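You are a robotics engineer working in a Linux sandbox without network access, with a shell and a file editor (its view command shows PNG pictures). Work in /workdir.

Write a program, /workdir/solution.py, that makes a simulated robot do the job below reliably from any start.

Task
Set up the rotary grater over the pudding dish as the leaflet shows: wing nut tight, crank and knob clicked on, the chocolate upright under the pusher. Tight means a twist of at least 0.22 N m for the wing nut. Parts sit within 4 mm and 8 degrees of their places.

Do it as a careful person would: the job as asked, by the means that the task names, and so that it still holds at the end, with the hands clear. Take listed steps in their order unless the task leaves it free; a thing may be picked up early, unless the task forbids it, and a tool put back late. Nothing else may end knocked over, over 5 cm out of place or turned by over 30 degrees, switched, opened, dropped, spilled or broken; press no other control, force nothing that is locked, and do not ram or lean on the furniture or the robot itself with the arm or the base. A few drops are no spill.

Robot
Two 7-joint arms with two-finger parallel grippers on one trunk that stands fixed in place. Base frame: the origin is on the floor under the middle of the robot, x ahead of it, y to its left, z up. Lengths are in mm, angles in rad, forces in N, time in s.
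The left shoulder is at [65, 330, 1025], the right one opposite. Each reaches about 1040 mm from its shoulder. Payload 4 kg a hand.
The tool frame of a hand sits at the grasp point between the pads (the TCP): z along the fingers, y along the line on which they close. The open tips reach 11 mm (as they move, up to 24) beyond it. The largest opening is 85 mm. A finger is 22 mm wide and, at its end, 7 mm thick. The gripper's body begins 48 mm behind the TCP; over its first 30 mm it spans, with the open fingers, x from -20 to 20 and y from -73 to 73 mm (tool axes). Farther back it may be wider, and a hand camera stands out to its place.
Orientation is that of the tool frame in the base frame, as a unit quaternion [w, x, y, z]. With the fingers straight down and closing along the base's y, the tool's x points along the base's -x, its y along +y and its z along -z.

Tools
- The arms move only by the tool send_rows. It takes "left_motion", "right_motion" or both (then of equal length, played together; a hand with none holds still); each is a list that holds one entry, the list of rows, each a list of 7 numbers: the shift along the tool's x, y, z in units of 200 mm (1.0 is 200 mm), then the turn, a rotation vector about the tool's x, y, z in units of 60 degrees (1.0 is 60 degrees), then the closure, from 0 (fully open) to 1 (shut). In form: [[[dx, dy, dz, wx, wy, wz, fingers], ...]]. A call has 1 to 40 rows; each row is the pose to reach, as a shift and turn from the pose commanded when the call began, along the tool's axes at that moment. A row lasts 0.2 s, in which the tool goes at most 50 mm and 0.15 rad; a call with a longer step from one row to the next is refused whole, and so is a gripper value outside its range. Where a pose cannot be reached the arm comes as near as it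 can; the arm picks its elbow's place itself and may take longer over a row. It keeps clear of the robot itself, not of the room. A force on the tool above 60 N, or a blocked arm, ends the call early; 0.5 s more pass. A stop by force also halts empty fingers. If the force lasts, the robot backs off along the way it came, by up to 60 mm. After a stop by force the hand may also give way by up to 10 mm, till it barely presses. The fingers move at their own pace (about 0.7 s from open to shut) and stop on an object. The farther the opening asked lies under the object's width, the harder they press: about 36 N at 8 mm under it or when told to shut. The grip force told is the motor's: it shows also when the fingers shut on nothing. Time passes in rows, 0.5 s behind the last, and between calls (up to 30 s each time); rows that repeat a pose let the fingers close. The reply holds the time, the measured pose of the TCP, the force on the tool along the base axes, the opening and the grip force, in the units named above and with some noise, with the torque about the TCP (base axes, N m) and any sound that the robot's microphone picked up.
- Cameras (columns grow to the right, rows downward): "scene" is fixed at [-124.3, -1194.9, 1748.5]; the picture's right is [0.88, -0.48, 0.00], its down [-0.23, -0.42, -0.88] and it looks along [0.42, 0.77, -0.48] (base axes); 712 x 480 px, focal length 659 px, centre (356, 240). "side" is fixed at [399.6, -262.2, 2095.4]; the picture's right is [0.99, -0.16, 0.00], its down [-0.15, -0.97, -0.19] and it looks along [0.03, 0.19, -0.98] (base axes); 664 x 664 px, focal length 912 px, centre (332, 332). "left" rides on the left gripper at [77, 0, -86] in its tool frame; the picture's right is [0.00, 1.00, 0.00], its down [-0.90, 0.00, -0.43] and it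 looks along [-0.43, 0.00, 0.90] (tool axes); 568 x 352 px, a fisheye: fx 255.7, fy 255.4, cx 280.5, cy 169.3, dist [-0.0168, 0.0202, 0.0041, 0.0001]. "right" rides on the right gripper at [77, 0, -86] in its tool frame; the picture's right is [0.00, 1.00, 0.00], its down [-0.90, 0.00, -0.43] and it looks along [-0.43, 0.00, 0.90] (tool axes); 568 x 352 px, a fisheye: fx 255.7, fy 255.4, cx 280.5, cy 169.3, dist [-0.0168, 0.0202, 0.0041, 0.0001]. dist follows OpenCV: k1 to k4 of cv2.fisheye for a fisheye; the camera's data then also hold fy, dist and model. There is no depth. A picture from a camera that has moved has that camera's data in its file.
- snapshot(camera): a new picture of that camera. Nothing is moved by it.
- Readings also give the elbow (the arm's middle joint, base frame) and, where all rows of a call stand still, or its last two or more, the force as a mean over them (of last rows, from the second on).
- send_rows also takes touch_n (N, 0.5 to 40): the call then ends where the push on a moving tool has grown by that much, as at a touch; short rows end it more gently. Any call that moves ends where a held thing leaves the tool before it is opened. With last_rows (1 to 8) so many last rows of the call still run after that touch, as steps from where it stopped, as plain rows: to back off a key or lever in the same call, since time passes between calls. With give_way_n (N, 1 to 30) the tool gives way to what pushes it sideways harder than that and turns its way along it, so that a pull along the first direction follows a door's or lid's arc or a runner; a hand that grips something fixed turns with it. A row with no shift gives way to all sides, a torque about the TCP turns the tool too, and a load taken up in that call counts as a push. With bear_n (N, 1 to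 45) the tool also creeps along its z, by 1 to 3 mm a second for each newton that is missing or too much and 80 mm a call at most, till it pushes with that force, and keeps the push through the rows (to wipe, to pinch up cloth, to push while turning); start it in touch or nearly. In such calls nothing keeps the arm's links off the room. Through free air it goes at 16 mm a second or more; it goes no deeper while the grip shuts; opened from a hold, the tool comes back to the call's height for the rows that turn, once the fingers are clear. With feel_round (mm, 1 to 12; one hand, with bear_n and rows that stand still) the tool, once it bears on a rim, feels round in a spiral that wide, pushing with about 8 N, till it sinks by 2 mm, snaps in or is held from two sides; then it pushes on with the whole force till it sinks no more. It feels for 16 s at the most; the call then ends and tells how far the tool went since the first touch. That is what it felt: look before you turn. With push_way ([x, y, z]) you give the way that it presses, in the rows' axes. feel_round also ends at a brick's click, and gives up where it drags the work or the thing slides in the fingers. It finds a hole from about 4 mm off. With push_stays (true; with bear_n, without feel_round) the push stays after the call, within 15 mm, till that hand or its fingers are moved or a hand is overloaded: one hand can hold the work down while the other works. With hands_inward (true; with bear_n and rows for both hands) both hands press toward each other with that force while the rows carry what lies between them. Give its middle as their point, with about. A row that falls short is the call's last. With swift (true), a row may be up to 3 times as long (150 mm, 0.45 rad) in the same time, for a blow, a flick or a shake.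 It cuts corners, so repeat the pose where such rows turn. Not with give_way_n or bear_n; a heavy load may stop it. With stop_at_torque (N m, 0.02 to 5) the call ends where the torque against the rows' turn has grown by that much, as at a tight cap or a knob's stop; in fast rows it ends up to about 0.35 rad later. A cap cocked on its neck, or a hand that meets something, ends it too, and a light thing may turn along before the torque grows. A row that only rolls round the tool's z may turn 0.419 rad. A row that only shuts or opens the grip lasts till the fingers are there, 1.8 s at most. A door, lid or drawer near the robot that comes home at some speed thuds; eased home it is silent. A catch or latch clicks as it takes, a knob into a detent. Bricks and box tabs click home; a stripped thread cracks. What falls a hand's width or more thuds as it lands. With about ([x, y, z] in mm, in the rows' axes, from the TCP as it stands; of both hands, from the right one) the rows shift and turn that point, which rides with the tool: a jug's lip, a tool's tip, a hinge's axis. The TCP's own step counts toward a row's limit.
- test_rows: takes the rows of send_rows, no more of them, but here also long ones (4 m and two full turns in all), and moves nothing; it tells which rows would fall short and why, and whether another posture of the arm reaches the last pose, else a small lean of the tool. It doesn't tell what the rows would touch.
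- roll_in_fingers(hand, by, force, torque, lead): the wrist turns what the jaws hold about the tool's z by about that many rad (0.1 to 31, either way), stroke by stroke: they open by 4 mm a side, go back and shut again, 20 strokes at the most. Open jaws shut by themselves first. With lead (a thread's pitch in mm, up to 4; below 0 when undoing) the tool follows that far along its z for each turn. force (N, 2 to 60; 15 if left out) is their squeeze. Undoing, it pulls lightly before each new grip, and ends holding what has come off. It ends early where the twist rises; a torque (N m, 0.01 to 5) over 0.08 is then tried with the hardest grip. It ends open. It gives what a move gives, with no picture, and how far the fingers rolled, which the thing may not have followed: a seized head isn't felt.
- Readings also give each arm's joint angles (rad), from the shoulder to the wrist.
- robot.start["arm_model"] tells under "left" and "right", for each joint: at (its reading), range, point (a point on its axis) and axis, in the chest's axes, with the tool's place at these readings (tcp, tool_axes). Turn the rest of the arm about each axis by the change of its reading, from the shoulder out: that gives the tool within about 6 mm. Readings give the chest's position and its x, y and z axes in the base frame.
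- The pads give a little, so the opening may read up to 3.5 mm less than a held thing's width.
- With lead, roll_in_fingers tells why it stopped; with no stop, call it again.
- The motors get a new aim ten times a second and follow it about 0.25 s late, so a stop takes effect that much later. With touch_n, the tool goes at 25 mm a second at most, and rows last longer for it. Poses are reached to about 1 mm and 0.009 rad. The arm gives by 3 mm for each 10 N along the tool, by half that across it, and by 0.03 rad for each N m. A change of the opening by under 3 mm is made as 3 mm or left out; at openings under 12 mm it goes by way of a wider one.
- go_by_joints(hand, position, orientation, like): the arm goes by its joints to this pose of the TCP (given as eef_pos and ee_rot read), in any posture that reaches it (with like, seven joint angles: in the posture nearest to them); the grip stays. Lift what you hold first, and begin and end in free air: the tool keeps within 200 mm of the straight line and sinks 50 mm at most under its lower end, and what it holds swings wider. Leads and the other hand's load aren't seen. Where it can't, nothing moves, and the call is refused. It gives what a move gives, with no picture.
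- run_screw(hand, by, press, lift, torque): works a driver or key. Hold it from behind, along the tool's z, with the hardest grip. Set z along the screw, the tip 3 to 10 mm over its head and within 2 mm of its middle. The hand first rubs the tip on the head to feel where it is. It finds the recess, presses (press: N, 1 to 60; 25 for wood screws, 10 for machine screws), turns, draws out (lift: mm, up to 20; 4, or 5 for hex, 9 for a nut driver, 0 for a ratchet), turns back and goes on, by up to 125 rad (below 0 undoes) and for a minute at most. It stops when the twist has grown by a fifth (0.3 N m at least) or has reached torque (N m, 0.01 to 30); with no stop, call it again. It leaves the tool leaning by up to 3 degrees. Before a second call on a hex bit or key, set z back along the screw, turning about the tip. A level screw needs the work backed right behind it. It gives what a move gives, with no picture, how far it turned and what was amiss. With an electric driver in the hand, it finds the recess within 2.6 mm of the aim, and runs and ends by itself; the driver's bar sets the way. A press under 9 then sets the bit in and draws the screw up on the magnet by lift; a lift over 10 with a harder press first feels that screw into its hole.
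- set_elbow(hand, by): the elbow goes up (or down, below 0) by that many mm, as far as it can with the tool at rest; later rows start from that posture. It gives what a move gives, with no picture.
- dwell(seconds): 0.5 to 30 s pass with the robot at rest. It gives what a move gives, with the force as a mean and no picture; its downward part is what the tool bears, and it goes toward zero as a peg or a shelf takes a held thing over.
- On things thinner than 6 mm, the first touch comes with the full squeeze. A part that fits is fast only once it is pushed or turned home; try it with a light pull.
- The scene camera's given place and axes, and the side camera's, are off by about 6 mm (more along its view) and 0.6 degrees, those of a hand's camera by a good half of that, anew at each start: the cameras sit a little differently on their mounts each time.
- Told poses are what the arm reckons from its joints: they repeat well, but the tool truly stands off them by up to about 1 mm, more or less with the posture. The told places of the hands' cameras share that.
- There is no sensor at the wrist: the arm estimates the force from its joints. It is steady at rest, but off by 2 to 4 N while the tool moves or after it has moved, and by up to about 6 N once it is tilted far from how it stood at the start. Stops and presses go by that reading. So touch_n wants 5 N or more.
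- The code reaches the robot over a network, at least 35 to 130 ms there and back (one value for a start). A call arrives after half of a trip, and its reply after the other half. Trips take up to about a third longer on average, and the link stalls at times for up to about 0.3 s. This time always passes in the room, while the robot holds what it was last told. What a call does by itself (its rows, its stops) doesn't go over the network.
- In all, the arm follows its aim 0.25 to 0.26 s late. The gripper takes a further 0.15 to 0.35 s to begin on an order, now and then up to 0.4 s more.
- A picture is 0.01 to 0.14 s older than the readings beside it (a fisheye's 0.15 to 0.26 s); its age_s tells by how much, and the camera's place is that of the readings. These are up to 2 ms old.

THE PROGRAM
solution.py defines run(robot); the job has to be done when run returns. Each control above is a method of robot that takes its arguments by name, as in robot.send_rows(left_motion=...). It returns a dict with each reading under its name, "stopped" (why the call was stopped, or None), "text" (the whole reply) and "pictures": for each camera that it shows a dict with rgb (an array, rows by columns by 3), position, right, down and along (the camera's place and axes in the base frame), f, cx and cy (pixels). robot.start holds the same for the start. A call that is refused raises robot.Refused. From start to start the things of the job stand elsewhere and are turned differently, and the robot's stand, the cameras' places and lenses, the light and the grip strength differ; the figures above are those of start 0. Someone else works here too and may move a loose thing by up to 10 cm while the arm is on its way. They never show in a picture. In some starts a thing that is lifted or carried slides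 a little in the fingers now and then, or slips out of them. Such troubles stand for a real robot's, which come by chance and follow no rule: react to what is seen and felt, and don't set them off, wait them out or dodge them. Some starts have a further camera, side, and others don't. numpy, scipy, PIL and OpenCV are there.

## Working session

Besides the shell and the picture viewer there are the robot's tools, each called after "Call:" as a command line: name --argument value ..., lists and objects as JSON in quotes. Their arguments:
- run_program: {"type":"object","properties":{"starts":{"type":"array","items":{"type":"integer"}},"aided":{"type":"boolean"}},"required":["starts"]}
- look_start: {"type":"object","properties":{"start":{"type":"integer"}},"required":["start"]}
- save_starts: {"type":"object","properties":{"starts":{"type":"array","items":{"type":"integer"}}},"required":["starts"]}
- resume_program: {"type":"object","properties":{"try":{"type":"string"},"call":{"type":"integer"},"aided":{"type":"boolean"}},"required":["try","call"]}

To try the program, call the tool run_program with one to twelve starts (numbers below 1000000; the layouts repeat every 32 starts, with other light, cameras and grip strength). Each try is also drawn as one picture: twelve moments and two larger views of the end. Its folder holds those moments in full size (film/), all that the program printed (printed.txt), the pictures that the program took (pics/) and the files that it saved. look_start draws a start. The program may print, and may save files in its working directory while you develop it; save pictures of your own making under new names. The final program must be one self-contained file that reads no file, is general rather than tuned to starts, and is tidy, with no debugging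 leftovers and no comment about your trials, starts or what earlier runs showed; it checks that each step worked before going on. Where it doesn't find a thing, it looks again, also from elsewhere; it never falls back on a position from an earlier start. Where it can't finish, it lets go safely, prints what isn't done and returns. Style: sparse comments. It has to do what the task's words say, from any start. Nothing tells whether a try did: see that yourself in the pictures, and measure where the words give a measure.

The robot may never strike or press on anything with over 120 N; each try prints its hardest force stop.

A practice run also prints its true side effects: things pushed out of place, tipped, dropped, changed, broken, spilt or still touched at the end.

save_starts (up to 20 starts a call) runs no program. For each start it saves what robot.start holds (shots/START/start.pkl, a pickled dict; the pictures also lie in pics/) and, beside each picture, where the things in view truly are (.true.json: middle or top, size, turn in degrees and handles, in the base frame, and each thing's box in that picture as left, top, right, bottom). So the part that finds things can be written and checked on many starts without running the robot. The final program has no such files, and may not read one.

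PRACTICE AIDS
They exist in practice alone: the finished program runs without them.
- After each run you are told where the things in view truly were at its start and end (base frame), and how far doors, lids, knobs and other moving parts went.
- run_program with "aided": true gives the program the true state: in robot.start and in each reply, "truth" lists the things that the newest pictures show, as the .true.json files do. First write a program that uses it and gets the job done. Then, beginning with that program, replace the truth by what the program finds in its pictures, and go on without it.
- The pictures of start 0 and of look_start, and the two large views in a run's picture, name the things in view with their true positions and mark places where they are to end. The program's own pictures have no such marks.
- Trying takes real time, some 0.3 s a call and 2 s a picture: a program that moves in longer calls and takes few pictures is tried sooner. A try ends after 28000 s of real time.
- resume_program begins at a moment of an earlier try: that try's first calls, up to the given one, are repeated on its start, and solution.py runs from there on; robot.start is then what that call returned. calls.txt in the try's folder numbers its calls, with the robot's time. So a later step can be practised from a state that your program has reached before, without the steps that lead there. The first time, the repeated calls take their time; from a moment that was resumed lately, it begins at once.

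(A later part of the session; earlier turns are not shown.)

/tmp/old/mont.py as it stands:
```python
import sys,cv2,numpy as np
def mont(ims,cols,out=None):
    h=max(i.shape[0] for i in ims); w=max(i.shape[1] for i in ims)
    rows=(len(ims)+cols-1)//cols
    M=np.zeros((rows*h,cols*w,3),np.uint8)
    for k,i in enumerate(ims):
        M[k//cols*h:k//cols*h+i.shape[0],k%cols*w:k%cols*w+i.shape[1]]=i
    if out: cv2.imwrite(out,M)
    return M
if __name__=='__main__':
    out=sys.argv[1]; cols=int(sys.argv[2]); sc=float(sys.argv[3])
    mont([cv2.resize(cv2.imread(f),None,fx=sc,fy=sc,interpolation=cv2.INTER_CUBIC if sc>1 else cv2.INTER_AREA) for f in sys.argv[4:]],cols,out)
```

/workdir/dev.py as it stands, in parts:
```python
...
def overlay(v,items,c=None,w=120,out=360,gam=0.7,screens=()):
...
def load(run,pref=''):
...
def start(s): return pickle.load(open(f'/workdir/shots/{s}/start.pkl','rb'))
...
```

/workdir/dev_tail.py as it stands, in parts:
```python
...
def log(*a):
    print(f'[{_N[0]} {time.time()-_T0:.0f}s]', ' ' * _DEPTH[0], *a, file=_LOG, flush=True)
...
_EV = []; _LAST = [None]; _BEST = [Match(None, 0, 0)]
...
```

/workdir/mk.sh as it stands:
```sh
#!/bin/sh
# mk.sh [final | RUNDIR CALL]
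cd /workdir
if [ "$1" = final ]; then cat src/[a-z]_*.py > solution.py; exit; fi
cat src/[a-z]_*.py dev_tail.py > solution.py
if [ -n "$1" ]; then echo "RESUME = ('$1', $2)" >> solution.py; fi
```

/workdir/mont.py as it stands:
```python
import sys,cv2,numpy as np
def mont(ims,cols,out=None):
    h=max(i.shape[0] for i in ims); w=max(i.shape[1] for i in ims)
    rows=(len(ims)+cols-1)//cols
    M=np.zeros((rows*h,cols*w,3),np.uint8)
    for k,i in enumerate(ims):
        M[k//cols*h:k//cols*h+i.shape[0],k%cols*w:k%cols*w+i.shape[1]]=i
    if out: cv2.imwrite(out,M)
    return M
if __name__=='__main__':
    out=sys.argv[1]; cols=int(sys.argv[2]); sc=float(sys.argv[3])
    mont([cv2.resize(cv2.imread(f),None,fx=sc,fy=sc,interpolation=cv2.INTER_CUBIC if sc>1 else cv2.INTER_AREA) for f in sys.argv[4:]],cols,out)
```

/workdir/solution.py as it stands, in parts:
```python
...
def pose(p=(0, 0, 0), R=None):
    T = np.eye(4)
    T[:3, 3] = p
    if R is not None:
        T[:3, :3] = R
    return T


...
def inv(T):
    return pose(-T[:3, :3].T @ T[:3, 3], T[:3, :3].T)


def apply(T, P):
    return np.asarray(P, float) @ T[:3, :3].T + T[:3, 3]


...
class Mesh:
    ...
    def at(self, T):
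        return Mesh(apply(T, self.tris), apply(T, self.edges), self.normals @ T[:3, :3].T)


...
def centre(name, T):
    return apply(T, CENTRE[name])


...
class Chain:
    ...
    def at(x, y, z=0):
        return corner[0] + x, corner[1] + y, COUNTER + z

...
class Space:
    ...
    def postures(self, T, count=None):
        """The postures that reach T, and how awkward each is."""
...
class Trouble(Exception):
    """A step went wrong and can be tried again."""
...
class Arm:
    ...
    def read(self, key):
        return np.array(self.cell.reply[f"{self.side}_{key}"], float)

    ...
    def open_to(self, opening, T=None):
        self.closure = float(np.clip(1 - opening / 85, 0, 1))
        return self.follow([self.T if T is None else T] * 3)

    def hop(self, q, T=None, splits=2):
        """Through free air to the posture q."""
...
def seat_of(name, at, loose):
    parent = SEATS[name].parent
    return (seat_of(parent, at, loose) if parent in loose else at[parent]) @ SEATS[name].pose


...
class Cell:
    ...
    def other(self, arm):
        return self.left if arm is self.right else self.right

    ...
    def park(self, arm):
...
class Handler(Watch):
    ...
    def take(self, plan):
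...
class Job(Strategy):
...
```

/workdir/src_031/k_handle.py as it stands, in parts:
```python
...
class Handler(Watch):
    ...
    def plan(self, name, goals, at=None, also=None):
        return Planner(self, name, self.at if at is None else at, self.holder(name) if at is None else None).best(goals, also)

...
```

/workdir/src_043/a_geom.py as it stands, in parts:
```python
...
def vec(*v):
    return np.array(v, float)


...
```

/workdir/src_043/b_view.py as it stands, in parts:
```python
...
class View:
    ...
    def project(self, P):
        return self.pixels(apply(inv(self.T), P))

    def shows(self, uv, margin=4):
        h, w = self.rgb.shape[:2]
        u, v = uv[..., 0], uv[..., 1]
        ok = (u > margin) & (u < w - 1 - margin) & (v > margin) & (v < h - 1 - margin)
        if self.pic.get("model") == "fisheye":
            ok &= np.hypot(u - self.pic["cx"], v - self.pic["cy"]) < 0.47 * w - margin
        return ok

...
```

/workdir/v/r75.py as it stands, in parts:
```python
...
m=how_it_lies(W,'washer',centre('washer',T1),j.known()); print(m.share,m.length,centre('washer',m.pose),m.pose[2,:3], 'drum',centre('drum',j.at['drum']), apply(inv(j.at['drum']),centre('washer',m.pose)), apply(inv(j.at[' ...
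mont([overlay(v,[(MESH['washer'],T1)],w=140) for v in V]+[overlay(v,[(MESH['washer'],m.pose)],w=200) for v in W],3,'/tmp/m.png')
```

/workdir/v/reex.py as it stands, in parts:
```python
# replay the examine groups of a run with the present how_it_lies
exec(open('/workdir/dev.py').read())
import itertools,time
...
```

```bash
cd /workdir && cat > exp_carry.py <<'EOF'

# dev only: let some parts fall on the way, mostly over the base, to try the recovery
CAP = 6000
_fallen, _rng = set(), []
_P = dict(housing=0.1, washer=0.6, nut=0.6, dish=0.0, drum=0.15, crank=0.3, knob=0.3, hopper=0.25, chocolate=0.3, pusher=0.25)
def _fetch(self, plan):
    arm = self.busy = plan.arm; name = plan.name
    if not arm.holds: self.take(plan)
    self.park(self.other(arm))
    if not _rng: _rng.append(np.random.default_rng(int(self.robot.start['pictures']['scene']['rgb'].sum()))); 
    k = None
    if name not in _fallen and np.linalg.norm(plan.goal.pose[:3, 3] - seat_of(name, self.at, self.loose)[:3, 3]) < 10:
        _fallen.add(name)
        if _rng[0].random() < _P[name]:
            C = np.array([apply(inv(self.at['base']), centre(name, T @ arm.held)) for T in plan.poses[:-1]])
            w = 0.25 + (np.abs(C[:, :2]) < (90, 62)).all(1); w[0] *= 0.2
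            k = _rng[0].choice(len(w), p=w / w.sum())
    for i, (T, q) in enumerate(zip(plan.poses, plan.postures[1:])):
        arm.hop(q, T)
        if i == k:
            w = arm.opening; log('DROP', name, apply(inv(self.at['base']), centre(name, self.at[name]))); _EV.append('DROP:' + name); _TROUBLES[0] = 0
            arm.holds = None; arm.open_to(min(85, w + 15)); arm.open_to(max(w - 8, 0)); arm.closure = 1.0; arm.holds = name
            raise Trouble(f'the {name} was let fall')
Job.fetch = _fetch
EOF
./mk.sh && cat exp_carry.py >> solution.py && ./py -c "import ast;ast.parse(open('solution.py').read())"
```

```text
(no output)
```

Call:
run_program --starts '[1,3,6,9,11,14,18,20]' --aided true

```text
start 1: the program ran to its end; ended at 725 s after 354 calls; force stops 0; side effects: none; picture: runs/044_start1/film.png
truly, at the start (base frame, mm): grater base middle [531.0, -82.0, 927.0], turned -91.0 degrees; grater housing middle [563.0, 81.0, 965.0], turned 48.0 degrees; thick washer middle [477.0, -281.0, 904.0], turned -147.0 degrees; pudding dish middle [702.0, 102.0, 918.0], turned -101.0 degrees; grater drum middle [664.0, -49.0, 929.0], turned -90.0 degrees; grater hopper middle [645.0, -147.0, 920.0], turned 70.0 degrees; chocolate chunk middle [674.0, -219.0, 915.0], turned -178.0 degrees; grater pusher middle [728.0, -201.0, 928.0], turned 89.0 degrees; wing nut middle [471.0, 58.0, 909.0], turned 73.0 degrees; grater crank middle [584.0, -249.0, 915.0], turned 64.0 degrees; crank knob middle [422.0, -60.0, 912.0], turned 93.0 degrees; drum rest middle [663.0, -46.0, 906.0], turned -81.0 degrees; small burner cap middle [619.0, -502.0, 931.0], turned -90.0 degrees; oven mode dial middle [385.0, -479.0, 808.0], turned to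 0.0 degrees (shut 0.0, open 270.0); small burner crown middle [619.0, -502.0, 923.0], turned -90.0 degrees; pan support middle [619.0, -502.0, 931.0], turned -90.0 degrees
truly, at the end (base frame, mm): grater base middle [531.0, -82.0, 927.0], turned -91.0 degrees; grater housing middle [525.0, -115.0, 983.0], turned -91.0 degrees; thick washer middle [488.0, -111.0, 929.0], turned -144.0 degrees; pudding dish middle [702.0, 102.0, 918.0], turned -101.0 degrees; grater drum middle [664.0, -49.0, 929.0], turned -90.0 degrees; grater hopper middle [446.0, 107.0, 920.0], turned 45.0 degrees; chocolate chunk middle [674.0, -219.0, 915.0], turned -178.0 degrees; grater pusher middle [728.0, -201.0, 928.0], turned 89.0 degrees; wing nut middle [482.0, -55.0, 927.0], turned 52.0 degrees; grater crank middle [584.0, -249.0, 915.0], turned 64.0 degrees; crank knob middle [422.0, -60.0, 912.0], turned 93.0 degrees; fridge door middle [361.0, 481.0, 1262.0], turned to 0.0 degrees (shut 0.0, open 112.0)
truly, parts that move: oven mode dial turns from 0 (shut) to 270 (open) degrees: 0 at the start, 0 to 0 on the way, 0 at the end; front left knob turns from 0 (shut) to 160 (open) degrees: 0 at the start, 0 to 0 on the way, 0 at the end; fridge door turns from 0 (shut) to 112 (open) degrees: 0 at the start, 0 to 0 on the way, 0 at the end; top left drawer unit drawer slides from 0 (shut) to 470 (open) mm: 0 at the start, 0 to 0 on the way, 0 at the end; back left knob turns from 0 (shut) to 160 (open) degrees: 0 at the start, 0 to 0 on the way, 0 at the end; second left drawer unit drawer slides from 0 (shut) to 470 (open) mm: 0 at the start, 0 to 0 on the way, 0 at the end
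trying again: the washer was let fall
trying again: the nut was let fall
giving up: can't find the nut
not done: the nut isn't mounted; the dish isn't mounted; the drum isn't mounted; the crank isn't mounted; the knob isn't mounted; the hopper isn't mounted; the chocolate isn't mounted; the pusher isn't mounted; the wing nut isn't tight
summary set_down:hopper DROP:washer find_missing set_down:washer DROP:nut find_missing
calls 354 real 625 loose {'hopper', 'dish', 'chocolate', 'crank', 'nut', 'drum', 'knob', 'pusher'}

start 3: the program ran to its end; ended at 1477 s after 739 calls; force stops 0; side effects: none; picture: runs/044_start3/film.png
truly, at the start (base frame, mm): grater base middle [511.0, 71.0, 927.0], turned -95.0 degrees; grater housing middle [558.0, 249.0, 965.0], turned 77.0 degrees; thick washer middle [494.0, -75.0, 904.0], turned -10.0 degrees; pudding dish middle [696.0, 243.0, 918.0], turned -88.0 degrees; grater drum middle [704.0, 143.0, 929.0], turned -98.0 degrees; grater hopper middle [637.0, -33.0, 920.0], turned 56.0 degrees; chocolate chunk middle [448.0, -97.0, 915.0], turned 61.0 degrees; grater pusher middle [723.0, -151.0, 928.0], turned -176.0 degrees; wing nut middle [524.0, -131.0, 909.0], turned 62.0 degrees; grater crank middle [596.0, -131.0, 915.0], turned -107.0 degrees; crank knob middle [619.0, 75.0, 912.0], turned 142.0 degrees; small burner cap middle [619.0, -352.0, 931.0], turned -90.0 degrees; front left knob middle [493.0, -424.0, 921.0], turned to 0.0 degrees (shut 0.0, open 160.0); small burner crown middle [619.0, -352.0, 923.0], turned -90.0 degrees; pan support middle [619.0, -352.0, 931.0], turned -90.0 degrees; oven mode dial middle [385.0, -329.0, 808.0], turned to 0.0 degrees (shut 0.0, open 270.0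)
truly, at the end (base frame, mm): grater base middle [509.0, 69.0, 927.0], turned -96.0 degrees; grater housing middle [500.0, 38.0, 983.0], turned -96.0 degrees; thick washer middle [465.0, 43.0, 929.0], turned -89.0 degrees; pudding dish middle [529.0, 105.0, 927.0], turned 120.0 degrees; grater drum middle [522.0, 37.0, 1007.0], turned -5.0 degrees; grater hopper middle [522.0, 38.0, 1057.0], turned 85.0 degrees; chocolate chunk middle [521.0, 38.0, 1045.0], turned 84.0 degrees; grater pusher middle [521.0, 38.0, 1088.0], turned -95.0 degrees; wing nut middle [465.0, 43.0, 942.0], turned 31.0 degrees; grater crank middle [516.0, -10.0, 984.0], turned -173.0 degrees; crank knob middle [514.0, -22.0, 957.0], turned -3.0 degrees; fridge door middle [361.0, 631.0, 1262.0], turned to 0.0 degrees (shut 0.0, open 112.0); oven mode dial middle [385.0, -329.0, 808.0], turned to 0.0 degrees (shut 0.0, open 270.0); front left knob middle [493.0, -424.0, 921.0], turned to 0.0 degrees (shut 0.0, open 160.0); back left knob middle [493.0, -477.0, 921.0], turned to 0.0 degrees (shut 0.0, open 160.0)
truly, parts that move: front left knob turns from 0 (shut) to 160 (open) degrees: 0 at the start, 0 to 0 on the way, 0 at the end; oven mode dial turns from 0 (shut) to 270 (open) degrees: 0 at the start, 0 to 0 on the way, 0 at the end; top left drawer unit drawer slides from 0 (shut) to 470 (open) mm: 0 at the start, 0 to 0 on the way, 0 at the end; back left knob turns from 0 (shut) to 160 (open) degrees: 0 at the start, 0 to 0 on the way, 0 at the end; fridge door turns from 0 (shut) to 112 (open) degrees: 0 at the start, 0 to 0 on the way, 0 at the end; second left drawer unit drawer slides from 0 (shut) to 470 (open) mm: 0 at the start, 0 to 0 on the way, 0 at the end
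trying again: the nut can't be seen where expected
trying again: the drum was let fall
trying again: the crank was let fall
the grater is set up
summary find_missing turns6.19 DROP:drum find_missing DROP:crank find_missing set_down:crank set_down:knob choc[-1.  -2.  -0.9]
calls 739 real 1304 loose set()

start 6: the program ran to its end; ended at 1323 s after 671 calls; force stops 0; side effects: none; picture: runs/044_start6/film.png
truly, at the start (base frame, mm): grater base middle [629.0, 56.0, 927.0], turned -87.0 degrees; grater housing middle [544.0, 227.0, 965.0], turned 20.0 degrees; thick washer middle [496.0, 124.0, 904.0], turned 143.0 degrees; pudding dish middle [719.0, 252.0, 918.0], turned -114.0 degrees; grater drum middle [768.0, 137.0, 929.0], turned -90.0 degrees; grater hopper middle [745.0, -9.0, 920.0], turned 6.0 degrees; chocolate chunk middle [509.0, -80.0, 915.0], turned -177.0 degrees; grater pusher middle [520.0, 55.0, 928.0], turned 53.0 degrees; wing nut middle [640.0, 237.0, 909.0], turned -25.0 degrees; grater crank middle [671.0, -143.0, 915.0], turned 88.0 degrees; crank knob middle [560.0, -75.0, 912.0], turned 90.0 degrees; fridge door middle [411.0, 631.0, 1262.0], turned to 0.0 degrees (shut 0.0, open 112.0); oven mode dial middle [435.0, -329.0, 808.0], turned to 0.0 degrees (shut 0.0, open 270.0)
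truly, at the end (base frame, mm): grater base middle [627.0, 56.0, 927.0], turned -88.0 degrees; grater housing middle [622.0, 23.0, 983.0], turned -88.0 degrees; thick washer middle [586.0, 25.0, 929.0], turned 115.0 degrees; pudding dish middle [641.0, 94.0, 927.0], turned 108.0 degrees; grater drum middle [644.0, 26.0, 1007.0], turned -177.0 degrees; grater hopper middle [645.0, 27.0, 1057.0], turned -88.0 degrees; chocolate chunk middle [645.0, 29.0, 1044.0], turned 178.0 degrees; grater pusher middle [646.0, 28.0, 1087.0], turned 92.0 degrees; wing nut middle [587.0, 24.0, 942.0], turned -167.0 degrees; grater crank middle [647.0, -21.0, 984.0], turned 0.0 degrees; crank knob middle [648.0, -33.0, 956.0], turned -178.0 degrees; fridge door middle [411.0, 631.0, 1262.0], turned to 0.0 degrees (shut 0.0, open 112.0); oven mode dial middle [435.0, -329.0, 808.0], turned to 0.0 degrees (shut 0.0, open 270.0)
truly, parts that move: fridge door turns from 0 (shut) to 112 (open) degrees: 0 at the start, 0 to 0 on the way, 0 at the end; oven mode dial turns from 0 (shut) to 270 (open) degrees: 0 at the start, 0 to 0 on the way, 0 at the end; top left drawer unit drawer slides from 0 (shut) to 470 (open) mm: 0 at the start, 0 to 0 on the way, 0 at the end; front left knob turns from 0 (shut) to 160 (open) degrees: 0 at the start, 0 to 0 on the way, 0 at the end; back left knob turns from 0 (shut) to 160 (open) degrees: 0 at the start, 0 to 0 on the way, 0 at the end; second left drawer unit drawer slides from 0 (shut) to 470 (open) mm: 0 at the start, 0 to 0 on the way, 0 at the end
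trying again: the crank was let fall
the grater is set up
summary set_down:hopper turns6.25 DROP:crank find_missing set_down:chocolate set_down:crank choc[-1.5  0.2 -4.8]
calls 671 real 1142 loose set()

start 9: the program ran to its end; ended at 555 s after 281 calls; force stops 0; side effects: none; picture: runs/044_start9/film.png
truly, at the start (base frame, mm): grater base middle [520.0, -47.0, 927.0], turned -88.0 degrees; grater housing middle [450.0, 159.0, 965.0], turned -90.0 degrees; thick washer middle [432.0, 75.0, 904.0], turned 27.0 degrees; pudding dish middle [630.0, 165.0, 918.0], turned -178.0 degrees; grater drum middle [645.0, 59.0, 929.0], turned -102.0 degrees; grater hopper middle [409.0, -179.0, 920.0], turned 169.0 degrees; chocolate chunk middle [669.0, -80.0, 915.0], turned -85.0 degrees; grater pusher middle [626.0, -174.0, 928.0], turned 109.0 degrees; wing nut middle [527.0, -244.0, 909.0], turned -107.0 degrees; grater crank middle [597.0, -247.0, 915.0], turned -140.0 degrees; crank knob middle [493.0, -189.0, 918.0], turned -101.0 degrees; small burner cap middle [569.0, -452.0, 931.0], turned -90.0 degrees; small burner crown middle [569.0, -452.0, 923.0], turned -90.0 degrees; pan support middle [569.0, -452.0, 931.0], turned -90.0 degrees; front left knob middle [443.0, -524.0, 921.0], turned to 0.0 degrees (shut 0.0, open 160.0); drum rest middle [645.0, 62.0, 906.0], turned -93.0 degrees
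truly, at the end (base frame, mm): grater base middle [520.0, -47.0, 927.0], turned -88.0 degrees; grater housing middle [515.0, -79.0, 983.0], turned -88.0 degrees; thick washer middle [479.0, -79.0, 929.0], turned -10.0 degrees; pudding dish middle [630.0, 165.0, 918.0], turned -178.0 degrees; grater drum middle [645.0, 59.0, 929.0], turned -102.0 degrees; grater hopper middle [409.0, -179.0, 920.0], turned 169.0 degrees; chocolate chunk middle [669.0, -80.0, 915.0], turned -85.0 degrees; grater pusher middle [626.0, -174.0, 928.0], turned 109.0 degrees; wing nut middle [479.0, -79.0, 948.0], turned -83.0 degrees; grater crank middle [597.0, -247.0, 915.0], turned -140.0 degrees; crank knob middle [493.0, -189.0, 918.0], turned -101.0 degrees; fridge door middle [311.0, 531.0, 1262.0], turned to 0.0 degrees (shut 0.0, open 112.0); oven mode dial middle [335.0, -429.0, 808.0], turned to 0.0 degrees (shut 0.0, open 270.0); front left knob middle [443.0, -524.0, 921.0], turned to 0.0 degrees (shut 0.0, open 160.0)
truly, parts that move: front left knob turns from 0 (shut) to 160 (open) degrees: 0 at the start, 0 to 0 on the way, 0 at the end; oven mode dial turns from 0 (shut) to 270 (open) degrees: 0 at the start, 0 to 0 on the way, 0 at the end; top left drawer unit drawer slides from 0 (shut) to 470 (open) mm: 0 at the start, 0 to 0 on the way, 0 at the end; fridge door turns from 0 (shut) to 112 (open) degrees: 0 at the start, 0 to 0 on the way, 0 at the end; second left drawer unit drawer slides from 0 (shut) to 470 (open) mm: 0 at the start, 0 to 0 on the way, 0 at the end
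trying again: the washer was let fall
trying again: the nut was let fall
giving up: can't find the nut
not done: the nut isn't mounted; the dish isn't mounted; the drum isn't mounted; the crank isn't mounted; the knob isn't mounted; the hopper isn't mounted; the chocolate isn't mounted; the pusher isn't mounted; the wing nut isn't tight
summary DROP:washer find_missing set_down:washer DROP:nut find_missing
calls 281 real 509 loose {'hopper', 'knob', 'chocolate', 'crank', 'nut', 'drum', 'dish', 'pusher'}

start 11: the program ran to its end; ended at 407 s after 195 calls; force stops 0; side effects: none; picture: runs/044_start11/film.png
truly, at the start (base frame, mm): grater base middle [487.0, 20.0, 927.0], turned -89.0 degrees; grater housing middle [392.0, 191.0, 965.0], turned -164.0 degrees; thick washer middle [674.0, 123.0, 904.0], turned -155.0 degrees; pudding dish middle [662.0, 211.0, 918.0], turned -166.0 degrees; grater drum middle [658.0, 40.0, 929.0], turned -64.0 degrees; grater hopper middle [461.0, -177.0, 920.0], turned -97.0 degrees; chocolate chunk middle [559.0, -149.0, 915.0], turned 116.0 degrees; grater pusher middle [642.0, -129.0, 928.0], turned 104.0 degrees; wing nut middle [406.0, -153.0, 909.0], turned 86.0 degrees; grater crank middle [601.0, -199.0, 915.0], turned -178.0 degrees; crank knob middle [585.0, -73.0, 912.0], turned 90.0 degrees; drum rest middle [656.0, 42.0, 906.0], turned -56.0 degrees; small burner cap middle [569.0, -402.0, 931.0], turned -90.0 degrees; small burner crown middle [569.0, -402.0, 923.0], turned -90.0 degrees; pan support middle [569.0, -402.0, 931.0], turned -90.0 degrees
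truly, at the end (base frame, mm): grater base middle [487.0, 20.0, 927.0], turned -89.0 degrees; grater housing middle [482.0, -12.0, 983.0], turned -89.0 degrees; thick washer middle [445.0, -10.0, 929.0], turned 177.0 degrees; pudding dish middle [662.0, 211.0, 918.0], turned -166.0 degrees; grater drum middle [658.0, 40.0, 929.0], turned -64.0 degrees; grater hopper middle [461.0, -177.0, 920.0], turned -97.0 degrees; chocolate chunk middle [559.0, -149.0, 915.0], turned 116.0 degrees; grater pusher middle [642.0, -129.0, 928.0], turned 104.0 degrees; wing nut middle [433.0, -57.0, 927.0], turned 88.0 degrees; grater crank middle [601.0, -199.0, 915.0], turned -178.0 degrees; crank knob middle [585.0, -73.0, 912.0], turned 90.0 degrees; fridge door middle [311.0, 581.0, 1262.0], turned to 0.0 degrees (shut 0.0, open 112.0); oven mode dial middle [335.0, -379.0, 808.0], turned to 0.0 degrees (shut 0.0, open 270.0); front left knob middle [443.0, -474.0, 921.0], turned to 0.0 degrees (shut 0.0, open 160.0); back left knob middle [443.0, -527.0, 921.0], turned to 0.0 degrees (shut 0.0, open 160.0)
truly, parts that move: oven mode dial turns from 0 (shut) to 270 (open) degrees: 0 at the start, 0 to 0 on the way, 0 at the end; front left knob turns from 0 (shut) to 160 (open) degrees: 0 at the start, 0 to 0 on the way, 0 at the end; back left knob turns from 0 (shut) to 160 (open) degrees: 0 at the start, 0 to 0 on the way, 0 at the end; top left drawer unit drawer slides from 0 (shut) to 470 (open) mm: 0 at the start, 0 to 0 on the way, 0 at the end; fridge door turns from 0 (shut) to 112 (open) degrees: 0 at the start, 0 to 0 on the way, 0 at the end; second left drawer unit drawer slides from 0 (shut) to 470 (open) mm: 0 at the start, 0 to 0 on the way, 0 at the end
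trying again: the nut was let fall
giving up: can't find the nut
not done: the nut isn't mounted; the dish isn't mounted; the drum isn't mounted; the crank isn't mounted; the knob isn't mounted; the hopper isn't mounted; the chocolate isn't mounted; the pusher isn't mounted; the wing nut isn't tight
summary DROP:nut find_missing
calls 195 real 373 loose {'nut', 'chocolate', 'drum', 'crank', 'hopper', 'knob', 'dish', 'pusher'}

start 14: the program ran to its end; ended at 875 s after 416 calls; force stops 0; side effects: none; picture: runs/044_start14/film.png
truly, at the start (base frame, mm): grater base middle [528.0, 22.0, 927.0], turned -90.0 degrees; grater housing middle [518.0, 180.0, 965.0], turned 114.0 degrees; thick washer middle [629.0, -105.0, 904.0], turned 132.0 degrees; pudding dish middle [635.0, 204.0, 918.0], turned -85.0 degrees; grater drum middle [676.0, 92.0, 929.0], turned -107.0 degrees; grater hopper middle [467.0, -145.0, 920.0], turned 152.0 degrees; chocolate chunk middle [692.0, 8.0, 915.0], turned -20.0 degrees; grater pusher middle [693.0, -196.0, 928.0], turned 49.0 degrees; wing nut middle [431.0, -32.0, 909.0], turned -163.0 degrees; grater crank middle [553.0, -144.0, 915.0], turned 52.0 degrees; crank knob middle [627.0, -28.0, 912.0], turned -75.0 degrees; front left knob middle [493.0, -474.0, 921.0], turned to 0.0 degrees (shut 0.0, open 160.0); small burner cap middle [619.0, -402.0, 931.0], turned -90.0 degrees; drum rest middle [676.0, 95.0, 906.0], turned -99.0 degrees; small burner crown middle [619.0, -402.0, 923.0], turned -90.0 degrees; pan support middle [619.0, -402.0, 931.0], turned -90.0 degrees
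truly, at the end (base frame, mm): grater base middle [528.0, 22.0, 927.0], turned -90.0 degrees; grater housing middle [523.0, -10.0, 983.0], turned -90.0 degrees; thick washer middle [487.0, -7.0, 929.0], turned 103.0 degrees; pudding dish middle [635.0, 204.0, 918.0], turned -85.0 degrees; grater drum middle [676.0, 92.0, 929.0], turned -107.0 degrees; grater hopper middle [467.0, -145.0, 920.0], turned 152.0 degrees; chocolate chunk middle [692.0, 8.0, 915.0], turned -20.0 degrees; grater pusher middle [693.0, -196.0, 928.0], turned 49.0 degrees; wing nut middle [486.0, -8.0, 948.0], turned -136.0 degrees; grater crank middle [553.0, -144.0, 915.0], turned 52.0 degrees; crank knob middle [446.0, -236.0, 912.0], turned 153.0 degrees; fridge door middle [361.0, 581.0, 1262.0], turned to 0.0 degrees (shut 0.0, open 112.0); oven mode dial middle [385.0, -379.0, 808.0], turned to 0.0 degrees (shut 0.0, open 270.0); front left knob middle [493.0, -474.0, 921.0], turned to 0.0 degrees (shut 0.0, open 160.0)
truly, parts that move: front left knob turns from 0 (shut) to 160 (open) degrees: 0 at the start, 0 to 0 on the way, 0 at the end; oven mode dial turns from 0 (shut) to 270 (open) degrees: 0 at the start, 0 to 0 on the way, 0 at the end; back left knob turns from 0 (shut) to 160 (open) degrees: 0 at the start, 0 to 0 on the way, 0 at the end; fridge door turns from 0 (shut) to 112 (open) degrees: 0 at the start, 0 to 0 on the way, 0 at the end; top left drawer unit drawer slides from 0 (shut) to 470 (open) mm: 0 at the start, 0 to 0 on the way, 0 at the end; second left drawer unit drawer slides from 0 (shut) to 470 (open) mm: 0 at the start, 0 to 0 on the way, 0 at the end
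trying again: the nut was let fall
trying again: there is no way to take the nut as it seems to lie
trying again: there is no way to take the nut as it seems to lie
trying again: there is no way to take the nut as it seems to lie
trying again: there is no way to take the nut as it seems to lie
giving up: can't find the nut
not done: the nut isn't mounted; the dish isn't mounted; the drum isn't mounted; the crank isn't mounted; the knob isn't mounted; the hopper isn't mounted; the chocolate isn't mounted; the pusher isn't mounted; the wing nut isn't tight
summary set_down:knob DROP:nut find_missing find_missing find_missing find_missing find_missing
calls 416 real 786 loose {'crank', 'hopper', 'nut', 'chocolate', 'knob', 'dish', 'pusher', 'drum'}

start 18: the program ran to its end; ended at 1150 s after 523 calls; force stops 0; side effects: none; picture: runs/044_start18/film.png
truly, at the start (base frame, mm): grater base middle [599.0, -82.0, 927.0], turned -90.0 degrees; grater housing middle [548.0, 92.0, 965.0], turned -133.0 degrees; thick washer middle [723.0, -146.0, 904.0], turned -3.0 degrees; pudding dish middle [768.0, 111.0, 918.0], turned 82.0 degrees; grater drum middle [670.0, 77.0, 929.0], turned -96.0 degrees; grater hopper middle [732.0, -301.0, 920.0], turned 74.0 degrees; chocolate chunk middle [784.0, -232.0, 915.0], turned 59.0 degrees; grater pusher middle [488.0, -278.0, 928.0], turned -106.0 degrees; wing nut middle [585.0, -218.0, 909.0], turned 154.0 degrees; grater crank middle [658.0, -290.0, 915.0], turned 64.0 degrees; crank knob middle [637.0, -225.0, 912.0], turned 176.0 degrees; fridge door middle [411.0, 481.0, 1262.0], turned to 0.0 degrees (shut 0.0, open 112.0); oven mode dial middle [435.0, -479.0, 808.0], turned to 0.0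 degrees (shut 0.0, open 270.0)
truly, at the end (base frame, mm): grater base middle [594.0, -83.0, 927.0], turned -91.0 degrees; grater housing middle [588.0, -115.0, 983.0], turned -91.0 degrees; thick washer middle [552.0, -113.0, 929.0], turned -137.0 degrees; pudding dish middle [611.0, -46.0, 927.0], turned -28.0 degrees; grater drum middle [610.0, -114.0, 1007.0], turned -7.0 degrees; grater hopper middle [732.0, -301.0, 920.0], turned 74.0 degrees; chocolate chunk middle [784.0, -232.0, 915.0], turned 59.0 degrees; grater pusher middle [488.0, -278.0, 928.0], turned -106.0 degrees; wing nut middle [552.0, -113.0, 942.0], turned 30.0 degrees; grater crank middle [644.0, -185.0, 921.0], turned -82.0 degrees; crank knob middle [510.0, 58.0, 912.0], turned 11.0 degrees; fridge door middle [411.0, 481.0, 1262.0], turned to 0.0 degrees (shut 0.0, open 112.0)
truly, parts that move: fridge door turns from 0 (shut) to 112 (open) degrees: 0 at the start, 0 to 0 on the way, 0 at the end; oven mode dial turns from 0 (shut) to 270 (open) degrees: 0 at the start, 0 to 0 on the way, 0 at the end; front left knob turns from 0 (shut) to 160 (open) degrees: 0 at the start, 0 to 0 on the way, 0 at the end; top left drawer unit drawer slides from 0 (shut) to 470 (open) mm: 0 at the start, 0 to 0 on the way, 0 at the end; second left drawer unit drawer slides from 0 (shut) to 470 (open) mm: 0 at the start, 0 to 0 on the way, 0 at the end
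trying again: the washer was let fall
trying again: there is no way to take the washer as it seems to lie
trying again: the crank was let fall
giving up: can't find the crank
not done: the crank isn't mounted; the knob isn't mounted; the hopper isn't mounted; the chocolate isn't mounted; the pusher isn't mounted
summary DROP:washer find_missing set_down:knob turns6.19 set_down:drum DROP:crank find_missing
calls 523 real 1084 loose {'knob', 'pusher', 'crank', 'hopper', 'chocolate'}

start 20: the program ran to its end; ended at 972 s after 512 calls; force stops 0; side effects: none; picture: runs/044_start20/film.png
truly, at the start (base frame, mm): grater base middle [551.0, 105.0, 927.0], turned -87.0 degrees; grater housing middle [553.0, 275.0, 965.0], turned -134.0 degrees; thick washer middle [440.0, 150.0, 904.0], turned 81.0 degrees; pudding dish middle [680.0, 308.0, 918.0], turned -95.0 degrees; grater drum middle [695.0, 199.0, 929.0], turned -85.0 degrees; grater hopper middle [482.0, -53.0, 920.0], turned -129.0 degrees; chocolate chunk middle [608.0, -128.0, 915.0], turned -54.0 degrees; grater pusher middle [702.0, -54.0, 928.0], turned 73.0 degrees; wing nut middle [580.0, -31.0, 909.0], turned -134.0 degrees; grater crank middle [671.0, 27.0, 915.0], turned 123.0 degrees; crank knob middle [447.0, 63.0, 912.0], turned -17.0 degrees; front left knob middle [493.0, -374.0, 921.0], turned to 0.0 degrees (shut 0.0, open 160.0); oven mode dial middle [385.0, -279.0, 808.0], turned to 0.0 degrees (shut 0.0, open 270.0); small burner cap middle [619.0, -302.0, 931.0], turned -90.0 degrees; small burner crown middle [619.0, -302.0, 923.0], turned -90.0 degrees; pan support middle [619.0, -302.0, 931.0], turned -90.0 degrees
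truly, at the end (base frame, mm): grater base middle [550.0, 106.0, 927.0], turned -89.0 degrees; grater housing middle [544.0, 74.0, 983.0], turned -89.0 degrees; thick washer middle [508.0, 75.0, 929.0], turned 16.0 degrees; pudding dish middle [564.0, 145.0, 927.0], turned 133.0 degrees; grater drum middle [566.0, 76.0, 1007.0], turned 1.0 degrees; grater hopper middle [565.0, 77.0, 1057.0], turned -88.0 degrees; chocolate chunk middle [564.0, 79.0, 1044.0], turned 2.0 degrees; grater pusher middle [564.0, 77.0, 1087.0], turned 92.0 degrees; wing nut middle [508.0, 76.0, 942.0], turned 158.0 degrees; grater crank middle [566.0, 29.0, 983.0], turned -177.0 degrees; crank knob middle [565.0, 17.0, 956.0], turned 1.0 degrees; oven mode dial middle [385.0, -279.0, 808.0], turned to 0.0 degrees (shut 0.0, open 270.0); front left knob middle [493.0, -374.0, 921.0], turned to 0.0 degrees (shut 0.0, open 160.0); back left knob middle [493.0, -427.0, 921.0], turned to 0.0 degrees (shut 0.0, open 160.0); fridge door middle [361.0, 681.0, 1262.0], turned to 0.0 degrees (shut 0.0, open 112.0)
truly, parts that move: front left knob turns from 0 (shut) to 160 (open) degrees: 0 at the start, 0 to 0 on the way, 0 at the end; oven mode dial turns from 0 (shut) to 270 (open) degrees: 0 at the start, 0 to 0 on the way, 0 at the end; back left knob turns from 0 (shut) to 160 (open) degrees: 0 at the start, 0 to 0 on the way, 0 at the end; top left drawer unit drawer slides from 0 (shut) to 470 (open) mm: 0 at the start, 0 to 0 on the way, 0 at the end; fridge door turns from 0 (shut) to 112 (open) degrees: 0 at the start, 0 to 0 on the way, 0 at the end; second left drawer unit drawer slides from 0 (shut) to 470 (open) mm: 0 at the start, 0 to 0 on the way, 0 at the end
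the grater is set up
summary turns6.18 choc[-2.5 -1.5 -2.2]
calls 512 real 901 loose set()
```

```bash
cd /workdir && for s in 9 14 1 11; do echo "== $s"; grep -A400 "DROP nut" runs/044_start$s/trace.txt | grep -v "  \. " | grep -vE "recognise|missing set|missing \{" | cut -c1-210 | head -24; done; echo == 18;  grep -A400 "DROP crank" runs/044_start18/trace.txt | grep -v "  \. " | grep -vE "recognise|missing set|missing \{" | cut -c1-250 | head -14;  grep -A200 "DROP washer" runs/044_start18/trace.txt | grep -v "  \. " | grep -vE "recognise|missing set|missing \{" | cut -c1-200 | head -30
```

```text
== 9
[195 355s]    DROP nut [ 29.2 -42.4  83.7]
[197 357s]   !! seat Trouble('the nut was let fall')
[197 357s]  recover
[199 359s]  step
[199 359s]   find_missing
[278 500s]  !! step Lost("can't find the nut")
[278 500s]  finish
[278 500s]   recover
[278 500s]   recover
[281 509s]  END 555.3 loose {'hopper', 'knob', 'chocolate', 'crank', 'nut', 'drum', 'dish', 'pusher'}
== 14
[156 285s]    DROP nut [ 29.6 -41.   82.8]
[158 287s]   !! seat Trouble('the nut was let fall')
[158 287s]  recover
[160 289s]  step
[160 289s]   find_missing
[176 307s]       found nut [ 769.9 -116.1  907.3] [-0.  0.  1.] err [ 283.9 -108.1  -38.7] tilt 0 yaw -136.0
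[176 307s]    examine nut
[193 342s]       examined nut missing [ 769.9 -116.1  907.3] [-0.0, 0.0, 1.0] err [ 283.9 -108.1  -38.7] tilt 0 yaw -136.0 [(0, 0, 0.41), (1, 0, 0.33), (2, 0, 0.4), (3, 0, 0.4), (4, 0, 0.43), (5, 0, 0.42), (6, 
[211 380s]       found nut [ 764.  -122.7  910.7] [0.6 0.4 0.7] err [ 279.4 -114.2  -35.9] tilt 0 yaw -136.0
[211 380s]    examine nut
[231 418s]       examined nut missing [ 764.  -122.7  910.7] [0.61, 0.41, 0.68] err [ 279.4 -114.2  -35.9] tilt 0 yaw -136.0 [(0, 0, 0.41), (1, 0, 0.43), (2, 0, 0.44), (3, 0, 0.45), (4, 0, 0.47), (5, 0, 0.42), 
[231 421s]       found nut [ 763.1 -109.   910.7] [0.6 0.4 0.7] err [ 278.6 -100.7  -35.9] tilt 0 yaw -136.0
[231 421s]    examine nut
[251 464s]       examined nut  [ 783.1 -117.3  908. ] [0.38, 0.93, 0.0] err [ 297.3 -107.3  -40. ] tilt 0 yaw -136.0 [(0, 0, 0.4), (1, 0, 0.36), (2, 0, 0.46), (3, 0, 0.49), (4, 0, 0.4), (5, 0, 0.46), (6, 0, 0.4
[251 464s]  step
[251 464s]   next_move nut
[251 464s]    make_way nut
[251 464s]    lay_anew nut 
[251 465s]    clear_round nut
[251 465s]    lay_anew nut  
[251 466s]   !! next_move Trouble('there is no way to take the nut as it seems to lie')
[251 466s]  recover
[251 466s]  step
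[251 466s]   find_missing
== 1
[240 402s]    DROP nut [-26.4 -49.2  77.7]
[242 404s]   !! seat Trouble('the nut was let fall')
[242 404s]  recover
[244 406s]  step
[244 406s]   find_missing
[271 455s]       found nut [ 399.5 -313.5  908.7] [-0.  -0.8 -0.6] err [ -84.1 -258.3  -19.6] tilt 0 yaw 52.0
[271 455s]    examine nut
[288 484s]       examined nut missing [ 399.5 -313.5  908.7] [-0.0, -0.76, -0.65] err [ -84.1 -258.3  -19.6] tilt 0 yaw 52.0 [(0, 0, 0.29), (1, 0, 0.3), (2, 0, 0.37), (3, 0, 0.3), (4, 0, 0.31), (5, 0, 0.27), (6
[288 488s]       found nut [ 397.2 -301.3  908.7] [ 0.  -0.8 -0.6] err [ -86.3 -245.9  -19.6] tilt 0 yaw 52.0
[288 488s]    examine nut
[306 520s]       examined nut missing [ 397.2 -301.3  908.7] [0.0, -0.76, -0.65] err [ -86.3 -245.9  -19.6] tilt 0 yaw 52.0 [(0, 0, 0.33), (1, 0, 0.29), (2, 0, 0.36), (3, 0, 0.35), (4, 0, 0.41), (5, 0, 0.33), (
[352 616s]  !! step Lost("can't find the nut")
[352 616s]  finish
[352 616s]   recover
[352 616s]   recover
[354 625s]  END 725.1 loose {'hopper', 'dish', 'chocolate', 'crank', 'nut', 'drum', 'knob', 'pusher'}
== 11
[113 206s]    DROP nut [ 75.7 -57.3  78.9]
[115 207s]   !! seat Trouble('the nut was let fall')
[115 207s]  recover
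[117 209s]  step
[117 209s]   find_missing
[192 364s]  !! step Lost("can't find the nut")
[192 364s]  finish
[192 364s]   recover
[192 364s]   recover
[195 373s]  END 407.3 loose {'nut', 'chocolate', 'drum', 'crank', 'hopper', 'knob', 'dish', 'pusher'}
== 18
[416 870s]    DROP crank [137.3  44.   73. ]
[418 872s]   !! seat Trouble('the crank was let fall')
[418 872s]  recover
[420 874s]  step
[420 874s]   find_missing
[434 893s]       found crank [ 637.8 -183.7  910.5] [-0.1 -1.  -0. ] err [  0.1  -0.6 -10.6] tilt 90 yaw -82.0
[434 893s]    examine crank
[451 919s]       examined crank missing [ 637.8 -183.7  910.5] [-0.08, -1.0, -0.0] err [  0.1  -0.6 -10.6] tilt 90 yaw -82.0 [(0, 0, 0.38), (0, 18, 0.3), (1, 0, 0.42), (1, 18, 0.29), (2, 0, 0.44), (2, 18, 0.28), (3, 0, 0.27), (3, 18, 0.37), (4, 0, 0.
[520 1071s]  !! step Lost("can't find the crank")
[520 1071s]  finish
[520 1071s]   recover
[520 1071s]   recover
[523 1084s]  END 1149.8 loose {'knob', 'pusher', 'crank', 'hopper', 'chocolate'}
[83 172s]    DROP washer [ 29.2 -41.7  79.1]
[85 174s]   !! seat Trouble('the washer was let fall')
[85 174s]  recover
[87 176s]  step
[87 176s]   find_missing
[101 225s]       found washer [ 541.3 -117.2  928.7] [-1.   0.1 -0. ] err [-14.7  -5.2  -0.3] tilt 0 yaw -49.0
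[101 225s]    examine washer
[118 263s]       examined washer  [ 559.2 -111.8  928.7] [-0.99, 0.13, 0.0] err [ 3.2  0.2 -0.3] tilt 0 yaw -49.0 [(1, 18, 0.44), 0.51]
[118 263s]  step
[118 263s]   next_move washer
[118 263s]    make_way washer
[118 264s]    lay_anew washer 
[118 289s]    clear_round washer
[118 289s]    lay_anew washer  
[118 317s]   !! next_move Trouble('there is no way to take the washer as it seems to lie')
[118 317s]  recover
[118 317s]  step
[125 333s]   sits washer M(0.79,45.0)  moved [ 0.5 -1.4 -0. ] 0.5deg err [ 0.2  1.4 -0.5] tilt 0 yaw -49.0
[125 333s]  step
[125 333s]   next_move nut
[125 334s]    make_way nut
[125 335s]     lay_anew knob  
[125 342s]     lay_anew -> <knob right c18 w24 lean 8/8 cam 0.1 n8 to [513.3  77.2 910.4]>
[125 342s]    make_way -> <knob right c18 w24 lean 8/8 cam 0.1 n8 to [513.3  77.2 910.4]>
[125 342s]   next_move -> <knob right c18 w24 lean 8/8 cam 0.1 n8 to [513.3  77.2 910.4]> False
[125 342s]   set_down <knob right c18 w24 lean 8/8 cam 0.1 n8 to [513.3  77.2 910.4]>
[125 342s]    take <knob right c18 w24 lean 8/8 cam 0.1 n8 to [513.3  77.2 910.4]>
[134 353s]     locate knob M(0.72,64.0) True moved [-1.4  0.5 -0. ] 0.5deg err [-2.1  0.3 -0.7] tilt 86 yaw 176.0
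[148 367s]    locate_in_hand knob M(0.78,53.0) 0.78 moved [-0.2  0.2 -0.3] 0.8deg err [-0.2  2.1 -1. ] tilt 86 yaw 4.0
[151 371s]    let_go right
```

```bash
cd /workdir && cat > v/see44.py <<'EOF'
exec(open('/workdir/dev.py').read())
ims=[]
for run,name,tn in (('44:9','nut','wing nut'),('44:14','nut','wing nut'),('44:1','nut','wing nut'),('44:11','nut','wing nut'),('44:18','crank','grater crank')):
    S=load(run); n0=int([l for l in open(f'/workdir/runs/044_start{run[3:]}/trace.txt') if 'DROP '+name in l][0][1:].split()[0])
    row=[]
    for s,v in S:
        if s['state']['n']<=n0: continue
        t=[x for x in s['truth'] or [] if x['name']==tn]
        if not t: continue
        c=v.project(vec(*t[0]['centre']))
        if v.shows(c,20) and len(row)<6:
            d=np.linalg.norm(v.T[:3,3]-t[0]['centre'])
            im=overlay(v,[],c,w=(90 if name=='nut' else 150)*256/d,out=240); cv2.putText(im,f"{run} {s['tag'][:9]}{s['state']['n']} d{d:.0f}",(2,12),0,0.4,(0,255,255)); row.append(im)
    print(run,t and t[0].get('tilt'))
    ims+=row+[np.zeros((240,240,3),np.uint8)]*(6-len(row))
mont(ims,6,'/tmp/m.png')
EOF
./py v/see44.py
```

```text
44:9 0
44:14 0
44:1 0
44:11 0
44:18 90
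```

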